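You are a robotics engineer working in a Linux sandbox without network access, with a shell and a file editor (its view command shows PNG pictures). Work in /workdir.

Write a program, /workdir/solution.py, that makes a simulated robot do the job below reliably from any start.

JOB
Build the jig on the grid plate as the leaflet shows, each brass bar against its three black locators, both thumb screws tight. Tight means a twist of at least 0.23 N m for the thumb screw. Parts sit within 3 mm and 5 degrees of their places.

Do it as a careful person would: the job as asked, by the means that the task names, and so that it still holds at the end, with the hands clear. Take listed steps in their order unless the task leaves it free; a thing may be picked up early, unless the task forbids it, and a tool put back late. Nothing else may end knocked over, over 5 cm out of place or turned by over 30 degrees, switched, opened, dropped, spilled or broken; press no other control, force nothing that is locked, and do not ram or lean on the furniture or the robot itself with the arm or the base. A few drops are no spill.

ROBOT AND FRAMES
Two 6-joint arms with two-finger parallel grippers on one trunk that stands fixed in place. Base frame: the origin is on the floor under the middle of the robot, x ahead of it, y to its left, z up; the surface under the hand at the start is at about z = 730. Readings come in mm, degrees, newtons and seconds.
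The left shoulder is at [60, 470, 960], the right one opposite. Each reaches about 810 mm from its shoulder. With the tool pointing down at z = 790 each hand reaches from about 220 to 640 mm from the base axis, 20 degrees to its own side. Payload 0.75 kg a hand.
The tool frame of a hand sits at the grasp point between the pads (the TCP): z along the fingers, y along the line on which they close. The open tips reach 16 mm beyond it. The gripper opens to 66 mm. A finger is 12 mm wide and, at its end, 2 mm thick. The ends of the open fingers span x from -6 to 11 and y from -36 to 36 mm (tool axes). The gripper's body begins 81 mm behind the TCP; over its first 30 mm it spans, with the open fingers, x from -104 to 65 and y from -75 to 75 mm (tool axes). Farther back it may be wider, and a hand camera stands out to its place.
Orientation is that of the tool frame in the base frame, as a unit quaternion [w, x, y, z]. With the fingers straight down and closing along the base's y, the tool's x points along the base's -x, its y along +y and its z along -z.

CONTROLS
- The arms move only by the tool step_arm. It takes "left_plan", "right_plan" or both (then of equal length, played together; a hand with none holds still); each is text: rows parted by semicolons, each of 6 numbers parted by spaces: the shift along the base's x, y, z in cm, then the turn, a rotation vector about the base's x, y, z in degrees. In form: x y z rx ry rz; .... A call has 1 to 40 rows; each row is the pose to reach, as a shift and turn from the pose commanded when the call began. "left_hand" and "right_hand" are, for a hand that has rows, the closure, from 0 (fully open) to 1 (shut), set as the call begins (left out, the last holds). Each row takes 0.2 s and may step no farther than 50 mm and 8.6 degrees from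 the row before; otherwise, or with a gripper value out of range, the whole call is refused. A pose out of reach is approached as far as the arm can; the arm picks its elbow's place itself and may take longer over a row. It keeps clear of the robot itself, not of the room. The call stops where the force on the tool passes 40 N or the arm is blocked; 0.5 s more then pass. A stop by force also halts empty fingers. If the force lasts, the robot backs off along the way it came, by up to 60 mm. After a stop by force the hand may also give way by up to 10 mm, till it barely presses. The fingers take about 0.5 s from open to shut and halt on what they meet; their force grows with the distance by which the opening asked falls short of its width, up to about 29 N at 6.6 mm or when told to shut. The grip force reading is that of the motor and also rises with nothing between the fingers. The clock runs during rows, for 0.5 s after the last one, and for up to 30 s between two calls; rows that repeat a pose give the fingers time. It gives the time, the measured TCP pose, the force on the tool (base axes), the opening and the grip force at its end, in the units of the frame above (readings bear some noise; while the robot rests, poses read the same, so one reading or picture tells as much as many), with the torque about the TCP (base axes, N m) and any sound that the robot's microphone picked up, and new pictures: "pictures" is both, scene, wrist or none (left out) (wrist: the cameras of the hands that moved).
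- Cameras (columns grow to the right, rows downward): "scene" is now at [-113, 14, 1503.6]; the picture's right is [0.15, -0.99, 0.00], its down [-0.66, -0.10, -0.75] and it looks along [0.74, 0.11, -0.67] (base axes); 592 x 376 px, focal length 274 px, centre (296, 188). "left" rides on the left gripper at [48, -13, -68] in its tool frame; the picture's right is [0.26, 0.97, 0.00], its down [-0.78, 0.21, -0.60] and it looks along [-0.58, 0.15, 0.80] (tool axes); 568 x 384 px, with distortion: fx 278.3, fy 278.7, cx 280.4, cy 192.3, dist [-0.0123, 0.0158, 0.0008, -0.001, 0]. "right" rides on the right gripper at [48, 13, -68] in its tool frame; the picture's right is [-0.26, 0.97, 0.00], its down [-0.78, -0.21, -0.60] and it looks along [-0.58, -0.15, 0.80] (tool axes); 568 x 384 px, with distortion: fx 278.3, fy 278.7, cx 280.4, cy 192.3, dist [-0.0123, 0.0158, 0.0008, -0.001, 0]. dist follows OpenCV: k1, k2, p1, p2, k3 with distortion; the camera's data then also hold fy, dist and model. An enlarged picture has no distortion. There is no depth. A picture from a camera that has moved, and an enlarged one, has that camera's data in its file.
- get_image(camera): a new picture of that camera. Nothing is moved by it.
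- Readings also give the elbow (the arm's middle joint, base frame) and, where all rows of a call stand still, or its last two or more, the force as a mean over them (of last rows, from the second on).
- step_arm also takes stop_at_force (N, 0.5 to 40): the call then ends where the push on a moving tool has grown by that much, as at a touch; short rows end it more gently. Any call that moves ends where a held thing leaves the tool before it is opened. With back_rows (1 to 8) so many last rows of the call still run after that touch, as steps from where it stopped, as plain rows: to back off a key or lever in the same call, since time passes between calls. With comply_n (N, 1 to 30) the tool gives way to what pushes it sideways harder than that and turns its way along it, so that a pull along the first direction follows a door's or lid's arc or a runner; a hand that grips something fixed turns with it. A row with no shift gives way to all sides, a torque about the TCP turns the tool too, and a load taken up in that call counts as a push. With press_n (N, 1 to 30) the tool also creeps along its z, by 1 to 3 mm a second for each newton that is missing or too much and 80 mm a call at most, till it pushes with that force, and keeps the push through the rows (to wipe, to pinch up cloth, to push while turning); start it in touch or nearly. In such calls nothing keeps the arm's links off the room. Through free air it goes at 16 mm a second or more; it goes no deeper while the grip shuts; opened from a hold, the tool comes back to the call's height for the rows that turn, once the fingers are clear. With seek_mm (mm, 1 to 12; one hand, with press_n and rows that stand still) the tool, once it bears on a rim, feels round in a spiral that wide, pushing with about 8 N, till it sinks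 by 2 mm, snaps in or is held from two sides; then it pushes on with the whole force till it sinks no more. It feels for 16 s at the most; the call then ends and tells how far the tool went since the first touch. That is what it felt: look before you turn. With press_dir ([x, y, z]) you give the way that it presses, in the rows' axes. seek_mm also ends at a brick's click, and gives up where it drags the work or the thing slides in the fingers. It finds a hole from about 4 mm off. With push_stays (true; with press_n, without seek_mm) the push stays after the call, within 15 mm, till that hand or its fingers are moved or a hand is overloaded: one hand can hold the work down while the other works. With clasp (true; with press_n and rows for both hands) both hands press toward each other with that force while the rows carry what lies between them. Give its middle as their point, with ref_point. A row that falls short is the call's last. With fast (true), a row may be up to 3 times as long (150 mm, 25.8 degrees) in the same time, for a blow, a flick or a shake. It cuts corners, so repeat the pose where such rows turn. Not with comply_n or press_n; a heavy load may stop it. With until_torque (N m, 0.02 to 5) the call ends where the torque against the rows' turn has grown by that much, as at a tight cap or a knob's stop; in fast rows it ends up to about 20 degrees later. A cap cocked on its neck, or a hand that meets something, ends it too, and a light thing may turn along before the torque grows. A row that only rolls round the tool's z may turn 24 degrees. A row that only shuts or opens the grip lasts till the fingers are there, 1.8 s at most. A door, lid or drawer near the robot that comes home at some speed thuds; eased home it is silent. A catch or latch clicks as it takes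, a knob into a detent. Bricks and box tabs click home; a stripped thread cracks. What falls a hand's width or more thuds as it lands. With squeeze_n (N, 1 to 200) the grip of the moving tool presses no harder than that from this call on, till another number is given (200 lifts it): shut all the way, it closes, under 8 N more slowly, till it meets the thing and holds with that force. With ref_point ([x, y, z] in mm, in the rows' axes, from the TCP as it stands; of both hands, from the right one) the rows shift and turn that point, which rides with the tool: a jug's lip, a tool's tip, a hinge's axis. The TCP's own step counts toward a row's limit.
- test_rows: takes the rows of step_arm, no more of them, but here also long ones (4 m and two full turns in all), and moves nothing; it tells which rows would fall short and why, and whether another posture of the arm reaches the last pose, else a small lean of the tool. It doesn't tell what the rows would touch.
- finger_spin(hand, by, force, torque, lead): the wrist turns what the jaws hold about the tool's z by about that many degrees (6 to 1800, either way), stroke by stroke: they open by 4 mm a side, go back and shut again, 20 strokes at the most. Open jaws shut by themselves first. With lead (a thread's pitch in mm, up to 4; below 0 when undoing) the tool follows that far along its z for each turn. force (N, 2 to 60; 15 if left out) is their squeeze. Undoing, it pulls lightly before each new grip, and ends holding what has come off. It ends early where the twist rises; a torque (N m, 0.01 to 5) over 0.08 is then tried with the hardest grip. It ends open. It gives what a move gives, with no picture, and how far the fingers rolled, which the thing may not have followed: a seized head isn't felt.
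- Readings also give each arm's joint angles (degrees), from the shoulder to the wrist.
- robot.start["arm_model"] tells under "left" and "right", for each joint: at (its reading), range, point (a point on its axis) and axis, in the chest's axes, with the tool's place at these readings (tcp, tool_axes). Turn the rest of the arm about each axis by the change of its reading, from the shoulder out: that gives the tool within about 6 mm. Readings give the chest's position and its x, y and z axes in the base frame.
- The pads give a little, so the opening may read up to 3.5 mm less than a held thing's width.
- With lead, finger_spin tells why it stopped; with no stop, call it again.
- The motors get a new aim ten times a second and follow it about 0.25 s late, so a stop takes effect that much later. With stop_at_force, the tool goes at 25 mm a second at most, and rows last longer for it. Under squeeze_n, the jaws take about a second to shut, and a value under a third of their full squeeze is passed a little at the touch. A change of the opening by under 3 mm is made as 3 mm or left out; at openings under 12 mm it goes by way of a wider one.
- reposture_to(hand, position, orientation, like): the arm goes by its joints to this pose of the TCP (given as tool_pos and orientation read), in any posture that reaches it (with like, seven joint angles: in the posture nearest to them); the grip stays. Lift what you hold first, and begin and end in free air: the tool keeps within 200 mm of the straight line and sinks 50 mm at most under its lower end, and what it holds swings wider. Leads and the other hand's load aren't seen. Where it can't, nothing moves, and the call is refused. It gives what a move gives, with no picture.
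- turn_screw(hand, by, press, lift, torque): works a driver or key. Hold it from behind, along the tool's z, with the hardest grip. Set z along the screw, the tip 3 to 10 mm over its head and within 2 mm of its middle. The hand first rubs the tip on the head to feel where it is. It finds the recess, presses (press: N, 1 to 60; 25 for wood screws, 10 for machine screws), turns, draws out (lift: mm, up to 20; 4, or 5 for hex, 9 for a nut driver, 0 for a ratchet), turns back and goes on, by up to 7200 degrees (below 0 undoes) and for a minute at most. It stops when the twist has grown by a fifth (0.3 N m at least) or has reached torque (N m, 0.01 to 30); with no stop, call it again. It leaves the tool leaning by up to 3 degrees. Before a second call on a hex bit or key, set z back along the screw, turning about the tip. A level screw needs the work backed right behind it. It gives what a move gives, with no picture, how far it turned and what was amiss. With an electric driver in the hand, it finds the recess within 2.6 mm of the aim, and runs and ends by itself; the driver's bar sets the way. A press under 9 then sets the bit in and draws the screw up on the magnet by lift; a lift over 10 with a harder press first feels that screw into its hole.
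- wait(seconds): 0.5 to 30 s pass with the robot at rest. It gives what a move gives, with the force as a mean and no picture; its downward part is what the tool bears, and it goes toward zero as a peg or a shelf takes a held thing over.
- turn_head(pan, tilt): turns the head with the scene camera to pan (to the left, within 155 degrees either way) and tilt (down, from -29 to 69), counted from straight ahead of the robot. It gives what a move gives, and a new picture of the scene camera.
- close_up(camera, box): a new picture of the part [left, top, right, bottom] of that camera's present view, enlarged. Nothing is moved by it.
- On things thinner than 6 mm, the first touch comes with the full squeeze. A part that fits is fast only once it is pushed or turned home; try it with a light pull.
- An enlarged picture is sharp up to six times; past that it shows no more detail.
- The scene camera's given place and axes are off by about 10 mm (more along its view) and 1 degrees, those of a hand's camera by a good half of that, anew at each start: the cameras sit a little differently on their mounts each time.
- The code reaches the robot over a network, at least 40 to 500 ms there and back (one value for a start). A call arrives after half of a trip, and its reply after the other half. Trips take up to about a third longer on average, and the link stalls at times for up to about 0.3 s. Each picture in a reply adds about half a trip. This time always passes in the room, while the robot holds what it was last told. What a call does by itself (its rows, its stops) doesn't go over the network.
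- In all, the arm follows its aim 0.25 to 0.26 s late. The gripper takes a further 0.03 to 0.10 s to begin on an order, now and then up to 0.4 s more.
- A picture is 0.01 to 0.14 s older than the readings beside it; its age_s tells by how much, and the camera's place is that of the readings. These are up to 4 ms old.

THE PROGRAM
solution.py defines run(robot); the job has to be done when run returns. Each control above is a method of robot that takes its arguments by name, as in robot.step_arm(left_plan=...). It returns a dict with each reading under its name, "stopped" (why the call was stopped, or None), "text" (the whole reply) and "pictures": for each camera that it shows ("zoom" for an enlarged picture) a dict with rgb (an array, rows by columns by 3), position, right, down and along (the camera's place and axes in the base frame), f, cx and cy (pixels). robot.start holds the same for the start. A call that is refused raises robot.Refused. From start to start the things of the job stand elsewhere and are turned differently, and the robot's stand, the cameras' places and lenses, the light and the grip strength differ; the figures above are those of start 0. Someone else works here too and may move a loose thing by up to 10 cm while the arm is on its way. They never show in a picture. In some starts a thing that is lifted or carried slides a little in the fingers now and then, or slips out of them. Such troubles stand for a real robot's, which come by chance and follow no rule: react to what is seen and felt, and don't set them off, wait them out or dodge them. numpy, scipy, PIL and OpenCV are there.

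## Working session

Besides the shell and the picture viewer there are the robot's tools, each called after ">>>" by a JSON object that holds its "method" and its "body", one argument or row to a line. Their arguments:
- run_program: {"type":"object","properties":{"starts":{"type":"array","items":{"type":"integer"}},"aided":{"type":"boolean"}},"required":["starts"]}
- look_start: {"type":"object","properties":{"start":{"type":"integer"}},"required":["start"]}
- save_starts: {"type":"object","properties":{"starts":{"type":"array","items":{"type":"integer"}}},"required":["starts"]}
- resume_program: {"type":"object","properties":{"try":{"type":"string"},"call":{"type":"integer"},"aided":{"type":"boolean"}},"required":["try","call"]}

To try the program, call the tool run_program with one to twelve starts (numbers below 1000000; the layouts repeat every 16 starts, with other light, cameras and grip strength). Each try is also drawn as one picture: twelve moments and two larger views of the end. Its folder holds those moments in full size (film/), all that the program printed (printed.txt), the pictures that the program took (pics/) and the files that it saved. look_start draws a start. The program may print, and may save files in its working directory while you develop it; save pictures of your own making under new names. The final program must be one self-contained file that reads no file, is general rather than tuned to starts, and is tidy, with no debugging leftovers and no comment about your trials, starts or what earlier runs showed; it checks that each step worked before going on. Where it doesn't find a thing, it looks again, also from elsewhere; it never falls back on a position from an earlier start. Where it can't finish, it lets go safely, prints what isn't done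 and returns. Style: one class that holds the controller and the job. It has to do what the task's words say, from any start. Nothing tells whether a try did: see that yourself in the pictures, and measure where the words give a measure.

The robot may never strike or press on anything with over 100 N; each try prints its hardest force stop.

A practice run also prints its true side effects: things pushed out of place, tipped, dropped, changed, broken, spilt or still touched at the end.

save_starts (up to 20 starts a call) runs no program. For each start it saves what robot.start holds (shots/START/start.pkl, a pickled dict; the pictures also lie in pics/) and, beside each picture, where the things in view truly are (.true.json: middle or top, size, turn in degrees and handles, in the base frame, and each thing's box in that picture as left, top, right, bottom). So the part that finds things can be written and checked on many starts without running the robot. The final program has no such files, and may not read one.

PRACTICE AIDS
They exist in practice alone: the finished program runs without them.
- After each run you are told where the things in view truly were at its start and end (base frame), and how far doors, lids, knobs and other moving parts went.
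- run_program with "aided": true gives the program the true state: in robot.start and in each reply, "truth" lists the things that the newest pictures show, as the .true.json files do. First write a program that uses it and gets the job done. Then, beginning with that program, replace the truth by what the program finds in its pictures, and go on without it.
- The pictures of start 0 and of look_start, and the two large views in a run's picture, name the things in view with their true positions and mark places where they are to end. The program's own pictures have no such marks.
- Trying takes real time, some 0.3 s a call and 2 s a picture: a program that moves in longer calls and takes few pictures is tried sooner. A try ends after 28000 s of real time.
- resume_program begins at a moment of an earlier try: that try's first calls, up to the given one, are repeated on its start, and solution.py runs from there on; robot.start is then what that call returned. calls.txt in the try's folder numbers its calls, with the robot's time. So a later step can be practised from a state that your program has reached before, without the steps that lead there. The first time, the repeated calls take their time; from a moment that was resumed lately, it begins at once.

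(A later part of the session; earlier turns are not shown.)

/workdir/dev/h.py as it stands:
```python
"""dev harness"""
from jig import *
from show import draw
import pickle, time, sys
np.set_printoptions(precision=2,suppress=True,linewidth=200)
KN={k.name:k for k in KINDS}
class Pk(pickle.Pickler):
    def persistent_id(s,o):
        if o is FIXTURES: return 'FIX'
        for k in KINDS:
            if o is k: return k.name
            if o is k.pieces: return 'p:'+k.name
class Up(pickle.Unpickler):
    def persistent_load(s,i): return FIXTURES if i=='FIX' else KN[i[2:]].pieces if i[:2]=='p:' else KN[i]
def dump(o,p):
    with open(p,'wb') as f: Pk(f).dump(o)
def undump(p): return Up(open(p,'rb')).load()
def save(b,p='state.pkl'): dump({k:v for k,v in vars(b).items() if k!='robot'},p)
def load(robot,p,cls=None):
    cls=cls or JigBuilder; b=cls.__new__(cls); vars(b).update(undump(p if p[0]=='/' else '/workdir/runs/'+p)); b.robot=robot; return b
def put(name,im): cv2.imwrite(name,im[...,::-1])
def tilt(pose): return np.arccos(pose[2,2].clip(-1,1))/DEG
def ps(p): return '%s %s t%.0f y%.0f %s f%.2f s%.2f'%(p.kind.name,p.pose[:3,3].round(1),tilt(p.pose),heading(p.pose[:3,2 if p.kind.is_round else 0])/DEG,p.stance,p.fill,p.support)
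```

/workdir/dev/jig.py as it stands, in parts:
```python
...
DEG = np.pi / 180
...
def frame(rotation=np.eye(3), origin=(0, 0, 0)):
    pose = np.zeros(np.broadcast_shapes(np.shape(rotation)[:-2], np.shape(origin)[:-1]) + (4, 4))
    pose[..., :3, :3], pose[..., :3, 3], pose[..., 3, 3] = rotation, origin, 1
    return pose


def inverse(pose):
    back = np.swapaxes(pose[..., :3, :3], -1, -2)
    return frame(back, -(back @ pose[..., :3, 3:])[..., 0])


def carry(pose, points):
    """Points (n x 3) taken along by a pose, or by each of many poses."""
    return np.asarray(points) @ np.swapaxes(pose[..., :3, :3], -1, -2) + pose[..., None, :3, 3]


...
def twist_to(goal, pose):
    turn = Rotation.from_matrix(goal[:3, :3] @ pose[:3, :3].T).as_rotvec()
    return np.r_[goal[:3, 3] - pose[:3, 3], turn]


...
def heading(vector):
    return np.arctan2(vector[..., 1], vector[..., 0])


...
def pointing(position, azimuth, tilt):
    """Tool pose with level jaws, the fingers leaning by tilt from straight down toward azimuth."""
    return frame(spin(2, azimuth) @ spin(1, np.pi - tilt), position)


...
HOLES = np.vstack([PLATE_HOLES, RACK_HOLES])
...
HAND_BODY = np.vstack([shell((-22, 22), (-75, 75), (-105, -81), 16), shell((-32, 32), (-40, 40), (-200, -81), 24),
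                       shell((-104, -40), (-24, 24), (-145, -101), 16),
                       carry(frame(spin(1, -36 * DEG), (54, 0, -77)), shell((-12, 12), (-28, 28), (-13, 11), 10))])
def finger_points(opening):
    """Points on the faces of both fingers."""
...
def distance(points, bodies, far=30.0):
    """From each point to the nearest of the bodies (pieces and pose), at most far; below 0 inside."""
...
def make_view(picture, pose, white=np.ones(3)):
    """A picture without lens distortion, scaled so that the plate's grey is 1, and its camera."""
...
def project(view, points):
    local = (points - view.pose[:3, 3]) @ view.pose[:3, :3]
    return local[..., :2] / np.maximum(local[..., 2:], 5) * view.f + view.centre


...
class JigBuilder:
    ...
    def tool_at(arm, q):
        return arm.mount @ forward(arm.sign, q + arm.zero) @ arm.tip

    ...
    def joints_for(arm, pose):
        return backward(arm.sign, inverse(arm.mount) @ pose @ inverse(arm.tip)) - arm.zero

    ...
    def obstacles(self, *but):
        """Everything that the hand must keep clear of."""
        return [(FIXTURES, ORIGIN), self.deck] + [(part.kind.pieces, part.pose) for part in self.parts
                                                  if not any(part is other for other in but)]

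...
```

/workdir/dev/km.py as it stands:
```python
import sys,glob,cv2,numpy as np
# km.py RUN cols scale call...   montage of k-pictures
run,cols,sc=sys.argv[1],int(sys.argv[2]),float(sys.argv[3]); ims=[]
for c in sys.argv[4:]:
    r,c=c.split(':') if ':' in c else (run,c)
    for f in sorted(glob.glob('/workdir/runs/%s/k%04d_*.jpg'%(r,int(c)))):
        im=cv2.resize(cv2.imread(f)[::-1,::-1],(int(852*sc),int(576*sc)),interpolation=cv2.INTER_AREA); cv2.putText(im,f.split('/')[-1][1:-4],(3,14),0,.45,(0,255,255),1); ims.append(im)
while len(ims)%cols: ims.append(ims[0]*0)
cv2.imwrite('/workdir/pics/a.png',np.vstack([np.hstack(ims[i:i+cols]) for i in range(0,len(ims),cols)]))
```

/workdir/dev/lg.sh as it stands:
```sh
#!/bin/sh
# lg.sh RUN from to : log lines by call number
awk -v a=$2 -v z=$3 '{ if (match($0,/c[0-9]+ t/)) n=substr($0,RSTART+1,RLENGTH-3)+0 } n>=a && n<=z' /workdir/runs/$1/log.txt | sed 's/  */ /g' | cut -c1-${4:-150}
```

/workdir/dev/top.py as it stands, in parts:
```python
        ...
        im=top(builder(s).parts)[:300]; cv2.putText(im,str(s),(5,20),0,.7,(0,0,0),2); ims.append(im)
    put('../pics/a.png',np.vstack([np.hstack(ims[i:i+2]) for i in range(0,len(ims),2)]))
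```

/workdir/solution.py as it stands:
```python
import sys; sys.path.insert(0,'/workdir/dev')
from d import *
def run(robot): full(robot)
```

View /workdir/runs/026_start10/film.png

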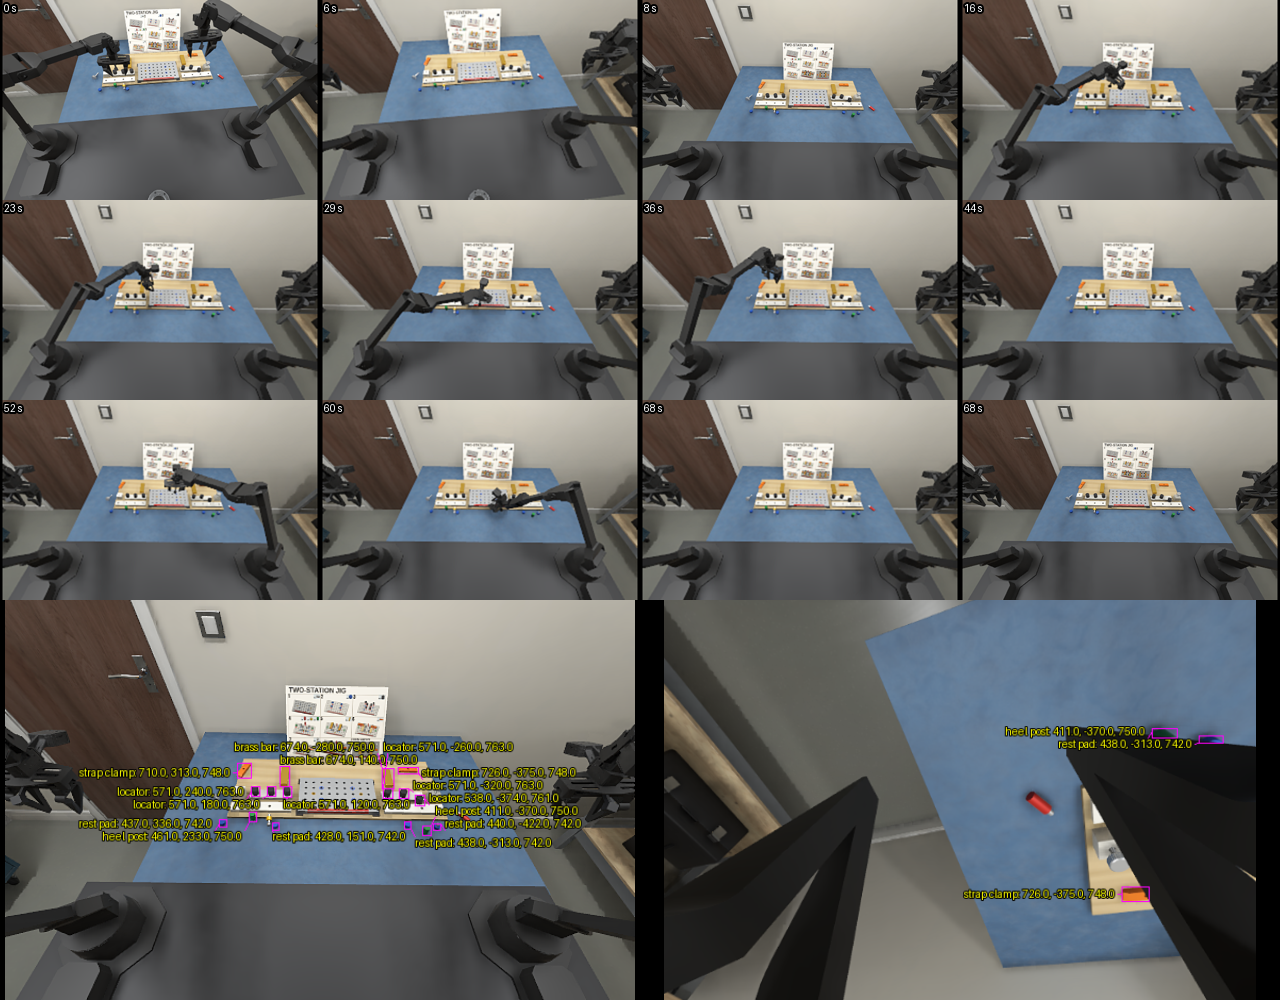

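```bash
cd /workdir; for s in 0 3 5 10; do echo start $s; ls -l --time-style=+%H:%M:%S runs/026_start$s/s[0-9]*.pkl runs/026_start$s/film.png runs/026_start$s/log.txt| awk '{print $6,$7}' | sed 's/runs.*\///' | sort | awk 'NR%4==1' | tr '\n' ' '; echo; ls runs/026_start$s/pics/*.png | wc -l; done; for r in 019_start5 021_start5 022_start5 024_start5; do ls -l --time-style=+%H:%M:%S runs/$r/solution.py runs/$r/film.png runs/$r/log.txt | awk '{print $6,$7}' | tr '\n' ' '; echo; done; nproc; uptime; du -sh runs; df -h /workdir | tail -1
```

```text
start 0
00:00:00 film.png 07:29:47 s94.pkl 07:34:38 s174.pkl 07:39:39 s258.pkl 07:43:35 s327.pkl 07:46:33 s383.pkl 07:47:14 s401.pkl 
145
start 3
00:00:00 film.png 07:30:01 s86.pkl 07:34:48 s161.pkl 07:40:17 s245.pkl 07:50:11 s382.pkl 07:58:39 s493.pkl 08:21:27 s673.pkl 08:41:22 s789.pkl 08:42:25 s813.pkl 08:43:32 s837.pkl 
304
start 5
00:00:00 film.png 07:29:32 s81.pkl 07:33:50 s146.pkl 07:37:54 s210.pkl 07:41:57 s274.pkl 07:46:11 s340.pkl 08:16:06 s539.pkl 08:17:06 log.txt 
196
start 10
00:00:00 film.png 
23
00:00:00 runs/019_start5/film.png 06:23:47 runs/019_start5/log.txt 06:20:28 runs/019_start5/solution.py 
00:00:00 runs/021_start5/film.png 06:41:44 runs/021_start5/log.txt 06:30:31 runs/021_start5/solution.py 
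00:00:00 runs/022_start5/film.png 06:53:45 runs/022_start5/log.txt 06:43:50 runs/022_start5/solution.py 
00:00:00 runs/024_start5/film.png 07:07:03 runs/024_start5/log.txt 07:01:03 runs/024_start5/solution.py 
2
 08:46:40 up  4:20,  0 users,  load average: 0.21, 0.14, 0.06
2.0G	runs
/dev/vda        252G  3.5G   78G   5% /
```

```bash
cd /workdir/dev
cat > t24.py <<'E'
from d import *
b=load(None,'026_start10/s25.pkl'); a=b.arms[1]; print(a.errors.round(1),a.zero/DEG,len(a.sightings))
pts=np.vstack([HAND_BODY,finger_points(60)])
for q,_,_ in a.sightings:
    T=b.tool_at(a,q); print(q/DEG,T[:3,3],round(180-tilt(T)),distance(carry(T,pts),b.obstacles(),100).min().round(1))
outward=heading(-a.mount[:3,3]); pose=pointing([-15,-130,0],outward-65*DEG,5*DEG)@frame(origin=(0,0,-150)); q1=b.joints_for(a,pose); print(q1/DEG)
E
python t24.py; cat ../runs/026_start10/calls.txt | tail -9; ls ../runs/026_start10/pics | tail
```

```text
[ 0.3  3.2 -4.4 -2.   0.6  0.7  2.5 -1.2  6.1  2.4  3.1  0.6 15.7  5.1 21.6  3.8  1.8  0. ] [ 0.29  3.23 -4.36 -5.87  1.76  3.72] 3
[35.71 29.76 76.82  1.   51.27 -1.5 ] [-13.6  -89.58 285.81] 21 100
[ 43.1   36.51  67.47 -11.18  60.38  44.93] [-29.01 -53.95 273.52] 20 100
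[ 24.29  29.31  86.41  37.39  51.48 -73.57] [ -34.76 -117.78  254.  ] 31 100
[33.97 46.12 71.51 -1.21 58.75 58.29]
17 38.6 s step_arm
18 44.0 s step_arm
19 48.6 s step_arm
20 51.6 s step_arm
21 56.1 s step_arm
22 59.7 s step_arm
23 61.9 s step_arm
24 63.4 s step_arm
25 68.1 s step_arm
025_right.json
025_right.png
026_right.json
026_right.png
028_right.json
028_right.png
029_right.json
029_right.png
031_right.json
031_right.png
```

View /workdir/pics/a.png

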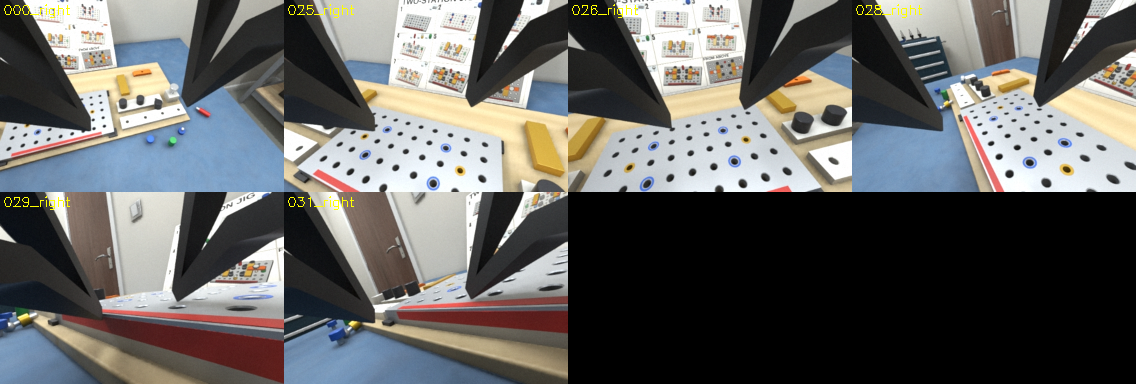

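```bash
cd /workdir/dev; cat > t24.py <<'E'
from d import *
import json
b=load(None,'026_start10/s25.pkl'); a=b.arms[1]; ims=[]
S=a.sightings; a.sightings=[]; a.errors=np.zeros(18); a.zero=np.zeros(6); a.mount=a.first_mount; a.lens=a.given_lens
for (q,H,seen),n in zip(S,(25,26,28)):
    f='/workdir/runs/026_start10/pics/%03d_right'%n; pic=json.load(open(f+'.json')); pic['rgb']=cv2.imread(f+'.png')[...,::-1]
    v=make_view(pic,b.tool_at(a,q)@a.lens,200); bl=seen*v.f+v.centre
    ok,r,t=cv2.solvePnP(H,seen,np.eye(3),None,flags=cv2.SOLVEPNP_SQPNP); P=inverse(frame(cv2.Rodrigues(r)[0],t.ravel())); tw=twist_to(P,v.pose); print(len(H),tw[:3],tw[3:]/DEG,H.min(0),H.max(0))
    im=np.clip(v.rgb*200,0,255).astype(np.uint8)
    for u in project(v,HOLES): cv2.circle(im,tuple(u.astype(int)),2,(255,0,255),-1)
    v.pose=P
    for u in project(v,HOLES): cv2.circle(im,tuple(u.astype(int)),3,(0,255,0),1)
    ims.append(im[::-1,::-1][120:])
put('../pics/a.png',np.hstack(ims))
E
python t24.py
```

```text
32 [ 19.14 -22.58 -20.53] [-3.21 -1.22 -0.46] [ -60.  -120.    -0.6] [60.  90.  -0.6]
36 [ 17.84   8.55 -22.07] [-2.59 -2.56 -0.88] [ -60.  -120.    -0.6] [ 60.  120.   -0.6]
39 [ 18.93 -22.28 -21.89] [-4.26  0.72  0.92] [ -60.  -120.    -0.6] [60.  90.  -0.6]
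```

View /workdir/pics/a.png

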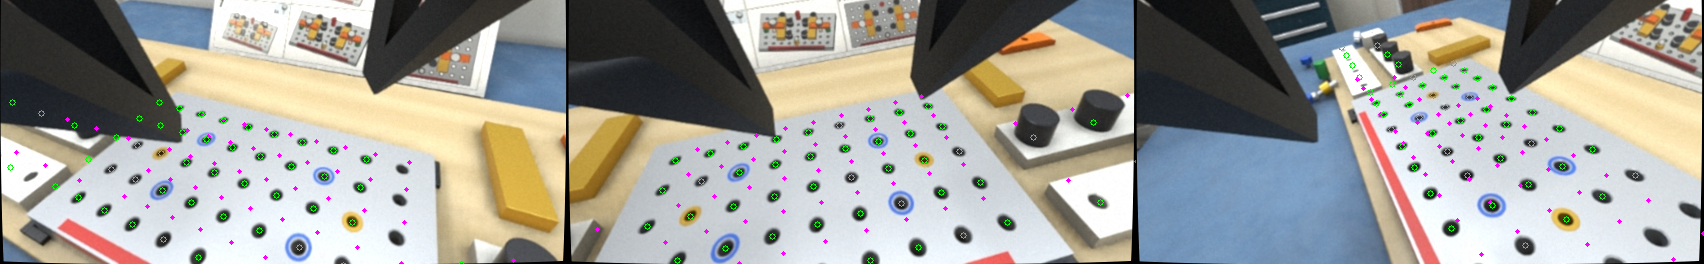

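```bash
cd /workdir; dev/lg.sh 026_start0 300 370 | grep -v '^ \(strap\|thumb\)'; python dev/km.py 026_start0 3 .55 302 303 304 305 306 307 308 309 310 311 312 313 314 315 316 317 318 328 329 330 331 332 333 334 335
```

```text
 c303 t665 glide miss (0.1 0.0 5.4) (-0.2 -0.3 -0.0) F (-2.0 -1.6 7.7) part (-0.4 -120.5 10.4)
 c304 t667 hand s0.66 w18.9 (-0.0 -0.0 0.1) 0.3deg
 c306 t670 glide miss (1.2 0.4 6.1) (0.3 -0.2 -0.3) F (-0.7 0.3 8.8) part (0.7 -119.9 11.1)
 c312 t677 glide miss (0.4 -0.6 2.0) (-0.0 -0.2 -0.2) F (3.5 1.3 2.8) part (-0.1 -121.0 7.0)
 c313 t679 glide miss (0.3 -0.7 3.4) (0.1 -0.2 -0.1) F (-11.7 -10.4 6.4) part (0.4 -120.7 0.4)
 c314 t680 glide miss (0.1 -0.6 0.4) (0.1 -0.1 0.0) F (-8.3 -7.0 1.6) part (0.1 -120.6 0.5)
 c316 t684 look heel post [ 0.2 -120. -0. ] t0 y-19 seated f0.74 s0.93 d (0.1 0.6 -0.5) 0.6s
c316 t684 FILL brass bar (-4.0 60.0 12.0)
 plan left c1.5 tilt40 az0 op50 direct 0.2s
 c318 t694 look brass bar [144.1 193. -3.2] t92 y15 askew f0.48 s0.17 d (38.5 -17.3 17.0) 0.3s
c318 t694 FAILED the brass bar is not where it was
c327 t701 survey 6.1s 20
 brass bar [ 105.3 -210.1 -20.1] t0 y0 level f0.87 s0.91
 brass bar [160.5 196.2 -20.1] t0 y1 level f0.87 s0.72
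c327 t701 FILL brass bar (-4.0 60.0 12.0)
 plan left c9.5 tilt55 az1 op50 via (-185.0 0.0 -32.0)level 3.6s
 c328 t717 look brass bar [159. 195.9 -20.1] t0 y2 level f0.52 s0.49 d (-1.5 -0.3 -0.0) 0.4s
 plan left c11.6 tilt55 az2 op50 via (-185.0 0.0 -32.0)level 3.7s
 c335 t733 hand s0.55 w31.5 (1.9 0.2 0.2) 0.3deg
c336 t734 FAILED the left arm was stopped: stopped in row 4 (left hand): the force on the tool passed its limit at 40 N (the readings are from after t
 c344 t751 glide miss (-0.2 -0.5 1.3) (-0.1 0.1 -0.1) F (-7.2 6.5 4.8) part (-185.2 -0.6 -32.1)
c353 t759 survey 6.0s 20
 brass bar [ 105.3 -210.1 -20.1] t0 y-0 level f0.87 s0.91
 brass bar [-180.8 8.1 -11.3] t104 y91 askew f0.71 s0.62
c353 t759 FILL brass bar (-4.0 -60.0 12.0)
 plan right c0.9 tilt35 az-0 op50 direct 0.2s
 c354 t771 look brass bar [ 106. -210.7 -20.9] t0 y0 level f0.88 s0.92 d (0.6 -0.6 -0.8) 0.5s
 plan right c2.1 tilt40 az0 op50 direct 0.2s
 c361 t783 hand s0.61 w31.5 (-0.2 -0.5 0.5) 0.4deg
 c362 t786 hand s0.48 w31.5 (0.5 -0.0 -0.1) 0.3deg
 c367 t795 glide miss (-2.5 -3.7 0.4) (-1.0 0.4 -0.2) F (-22.7 -21.4 6.1) part (-1.7 -59.1 11.4)
 c369 t798 look brass bar [ -1.9 -60. 10.7] t1 y0 level f0.91 s0.84 d (-0.2 -0.9 -0.7) 0.5s
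c369 t798 FILL brass bar (-4.0 60.0 12.0)
 plan None 0.1s
 turn None
c369 t798 FAILED no hand can take the brass bar
```

View /workdir/pics/a.png

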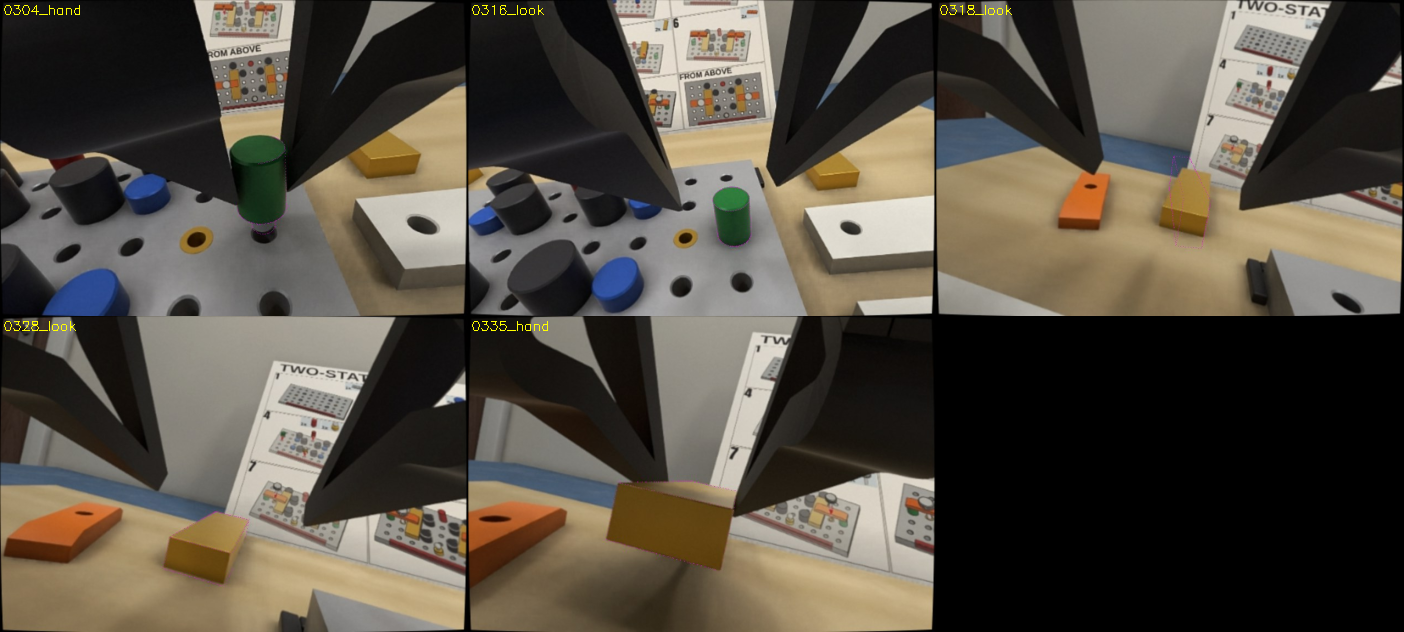

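```bash
cd /workdir; ls; wc -l src/*; cat dev/build.sh; cat dev/d.py
```

```text
dev
pics
runs
shots
solution.py
src
start0
  153 src/a_geometry.py
  167 src/b_shapes.py
  222 src/c_vision.py
  207 src/d_finder.py
   47 src/e_grips.py
   15 src/f_job.py
  250 src/m_control.py
  112 src/n_plan.py
  275 src/o_actions.py
  114 src/q_main.py
 1562 total
#!/bin/sh
cat /workdir/src/[a-z]_*.py > /workdir/dev/jig.py
"""logging subclass"""
from h import *
import jig, traceback
class Counter:
    def __init__(s,r,n=0): s.r=r; s.n=n; s.start=r.start; s.Refused=r.Refused
    def __getattr__(s,k):
        f=getattr(s.r,k)
        def g(**kw):
            s.n+=1; return f(**kw)
        return g
LOG=[None]
def log(*a):
    if LOG[0] is None: LOG[0]=open('log.txt','w')
    print(*a,file=LOG[0],flush=True)
def v3(v): return '(%s)'%' '.join('%.1f'%x for x in v)
def jpg(name,im): cv2.imwrite(name+'.jpg',im[...,::-1],[1,88])
class Dev(JigBuilder):
    verbose=False
    def tag(s): return 'c%d t%.0f'%(s.robot.n,s.reply['clock'])
    def force(s,a): return v3(s.reply[a.name+'_contact_force'])
    def look_at(s,arm,part,view):
        s.keep('look',arm,part)
        t=time.process_time(); new=super().look_at(arm,part,view)
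        log('  ',s.tag(),'look',ps(new),'d',v3(new.pose[:3,3]-part.pose[:3,3]),'%.1fs'%(time.process_time()-t))
        jpg('k%04d_look'%s.robot.n,draw(view,[new])); return new
    def look_in_hand(s,arm,view):
        s.keep('hand',arm,arm.held); e=arm.held.in_hand; sup=super().look_in_hand(arm,view); t=twist_to(s.tool(arm)@arm.held.in_hand,s.tool(arm)@e)
        k=arm.held.kind; ax=2 if k.is_round else 0
        log('  ',s.tag(),'hand s%.2f'%sup,'w%.1f'%arm.opening,v3(t[:3]),'%.1fdeg'%(np.arccos(min(1,e[:3,ax]@arm.held.in_hand[:3,ax]))/DEG))
        jpg('k%04d_hand'%s.robot.n,draw(view,[Record(kind=k,pose=s.held_pose(arm))])); return sup
    def plan_move(s,part,goal,*a,**k):
        t=time.process_time(); p=super().plan_move(part,goal,*a,**k)
        log('   plan',p and '%s c%.1f tilt%.0f az%.0f op%.0f %s'%(p.arm.name,p.cost,180-tilt(p.tool),heading(p.tool[:3,2])/DEG,p.opening,'direct' if p.goal is goal else 'via '+v3(p.goal.pose[:3,3])+p.goal.stance),'%.1fs'%(time.process_time()-t)); return p
    def plan_turn(s,part,*a):
        p=super().plan_turn(part,*a); log('   turn',p and '%s c%.1f tilt%.0f az%.0f by%.0f'%(p.arm.name,p.cost,180-tilt(p.tool),heading(p.tool[:3,2])/DEG,twist_to(p.turned,part.pose)[5]/DEG)); return p
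    def head_pose(s,arm,screw,slot):
        p,sup=super().head_pose(arm,screw,slot); log('  ',s.tag(),'head',v3(p[:3,3]),'s%.2f'%sup); jpg('k%04d_head'%s.robot.n,draw(s.hand_view(arm),[Record(kind=SCREW,pose=p)],1)); return p,sup
    def send(s,arm,aims,*a,**k):
        r=super().send(arm,aims,*a,**k)
        if 'until_torque' in k or not r: log('     ',s.tag(),'sent',r,'Tz',s.reply[arm.name+'_ft_torque'][2],'g',s.reply[arm.name+'_gripper_force'],(s.reply['stopped'] or '')[:20],'REACH' if 'out of reach' in s.reply['text'] else '')
        return r
    def calibrate(s,a):
        super().calibrate(a); log(s.tag(),'calibrated',a.name,len(a.sightings),a.errors.round(1))
    def glide(s,arm,*goals,**k):
        r=super().glide(arm,*goals,**k)
        if s.verbose or k.get('learn') is False:
            m=twist_to(s.tool(arm),goals[-1]); log('     ',s.tag(),'glide miss',v3(m[:3]),v3(m[3:]/DEG),'F',s.force(arm),'part',v3(s.held_pose(arm)[:3,3]) if arm.held else '')
        return r
    def survey(s):
        t=time.process_time(); views=[]; orig=s.scene_view
        s.scene_view=lambda r:(views.append(orig(r)),views[-1])[1]
        try: super().survey()
        finally: del s.scene_view
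        log(s.tag(),'survey %.1fs'%(time.process_time()-t),len(s.parts))
        for p in s.parts:
            if all(sl.part is not p for sl in s.slots()): log('     ',ps(p))
        jpg('k%04d_survey'%s.robot.n,draw(views[-1],s.parts,1))
    def fill(s,slot):
        s.save(); log(s.tag(),'FILL',slot.kind.name,v3(slot.pose[:3,3]))
        try: return super().fill(slot)
        except Failed as e: log(s.tag(),'FAILED',e); raise
    def keep(s,what,arm,part):
        dump(({k:v for k,v in vars(s).items() if k not in('robot','view','scene','get_ready','save')},arm,part),'k%04d_%s.pkl'%(s.robot.n,what))
    def save(s):
        dump({k:v for k,v in vars(s).items() if k not in('robot','view')},'s%d.pkl'%s.robot.n)
def resume(robot,run,n,cls=Dev,f=None):
    b=load(Counter(robot,n),'%s/%s'%(run,f or 's%d.pkl'%n),cls)
    if not hasattr(b,'steps'): b.steps=leaflet_steps()
    return b
def kept(p):
    d,arm,part=undump('/workdir/runs/'+p); b=JigBuilder.__new__(JigBuilder); vars(b).update(d); return b,arm,part
def full(robot):
    b=Dev(Counter(robot))
    try: b.do_job()
    finally: fin(b)
def fin(b):
    b.save(); log(b.tag(),'END'); print(b.tag(),'filled',sum(bool(s.part) for s in b.slots()),'failures',sum(s.failures for s in b.slots()))
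def go_on(robot,run,n):
    b=resume(robot,run,n); b.get_ready=lambda:None; b.save=lambda:dump({k:v for k,v in vars(b).items() if k not in('robot','view','get_ready','save','keep','survey')},'s%d.pkl'%b.robot.n)
    try: b.do_job()
    finally: fin(b)
```

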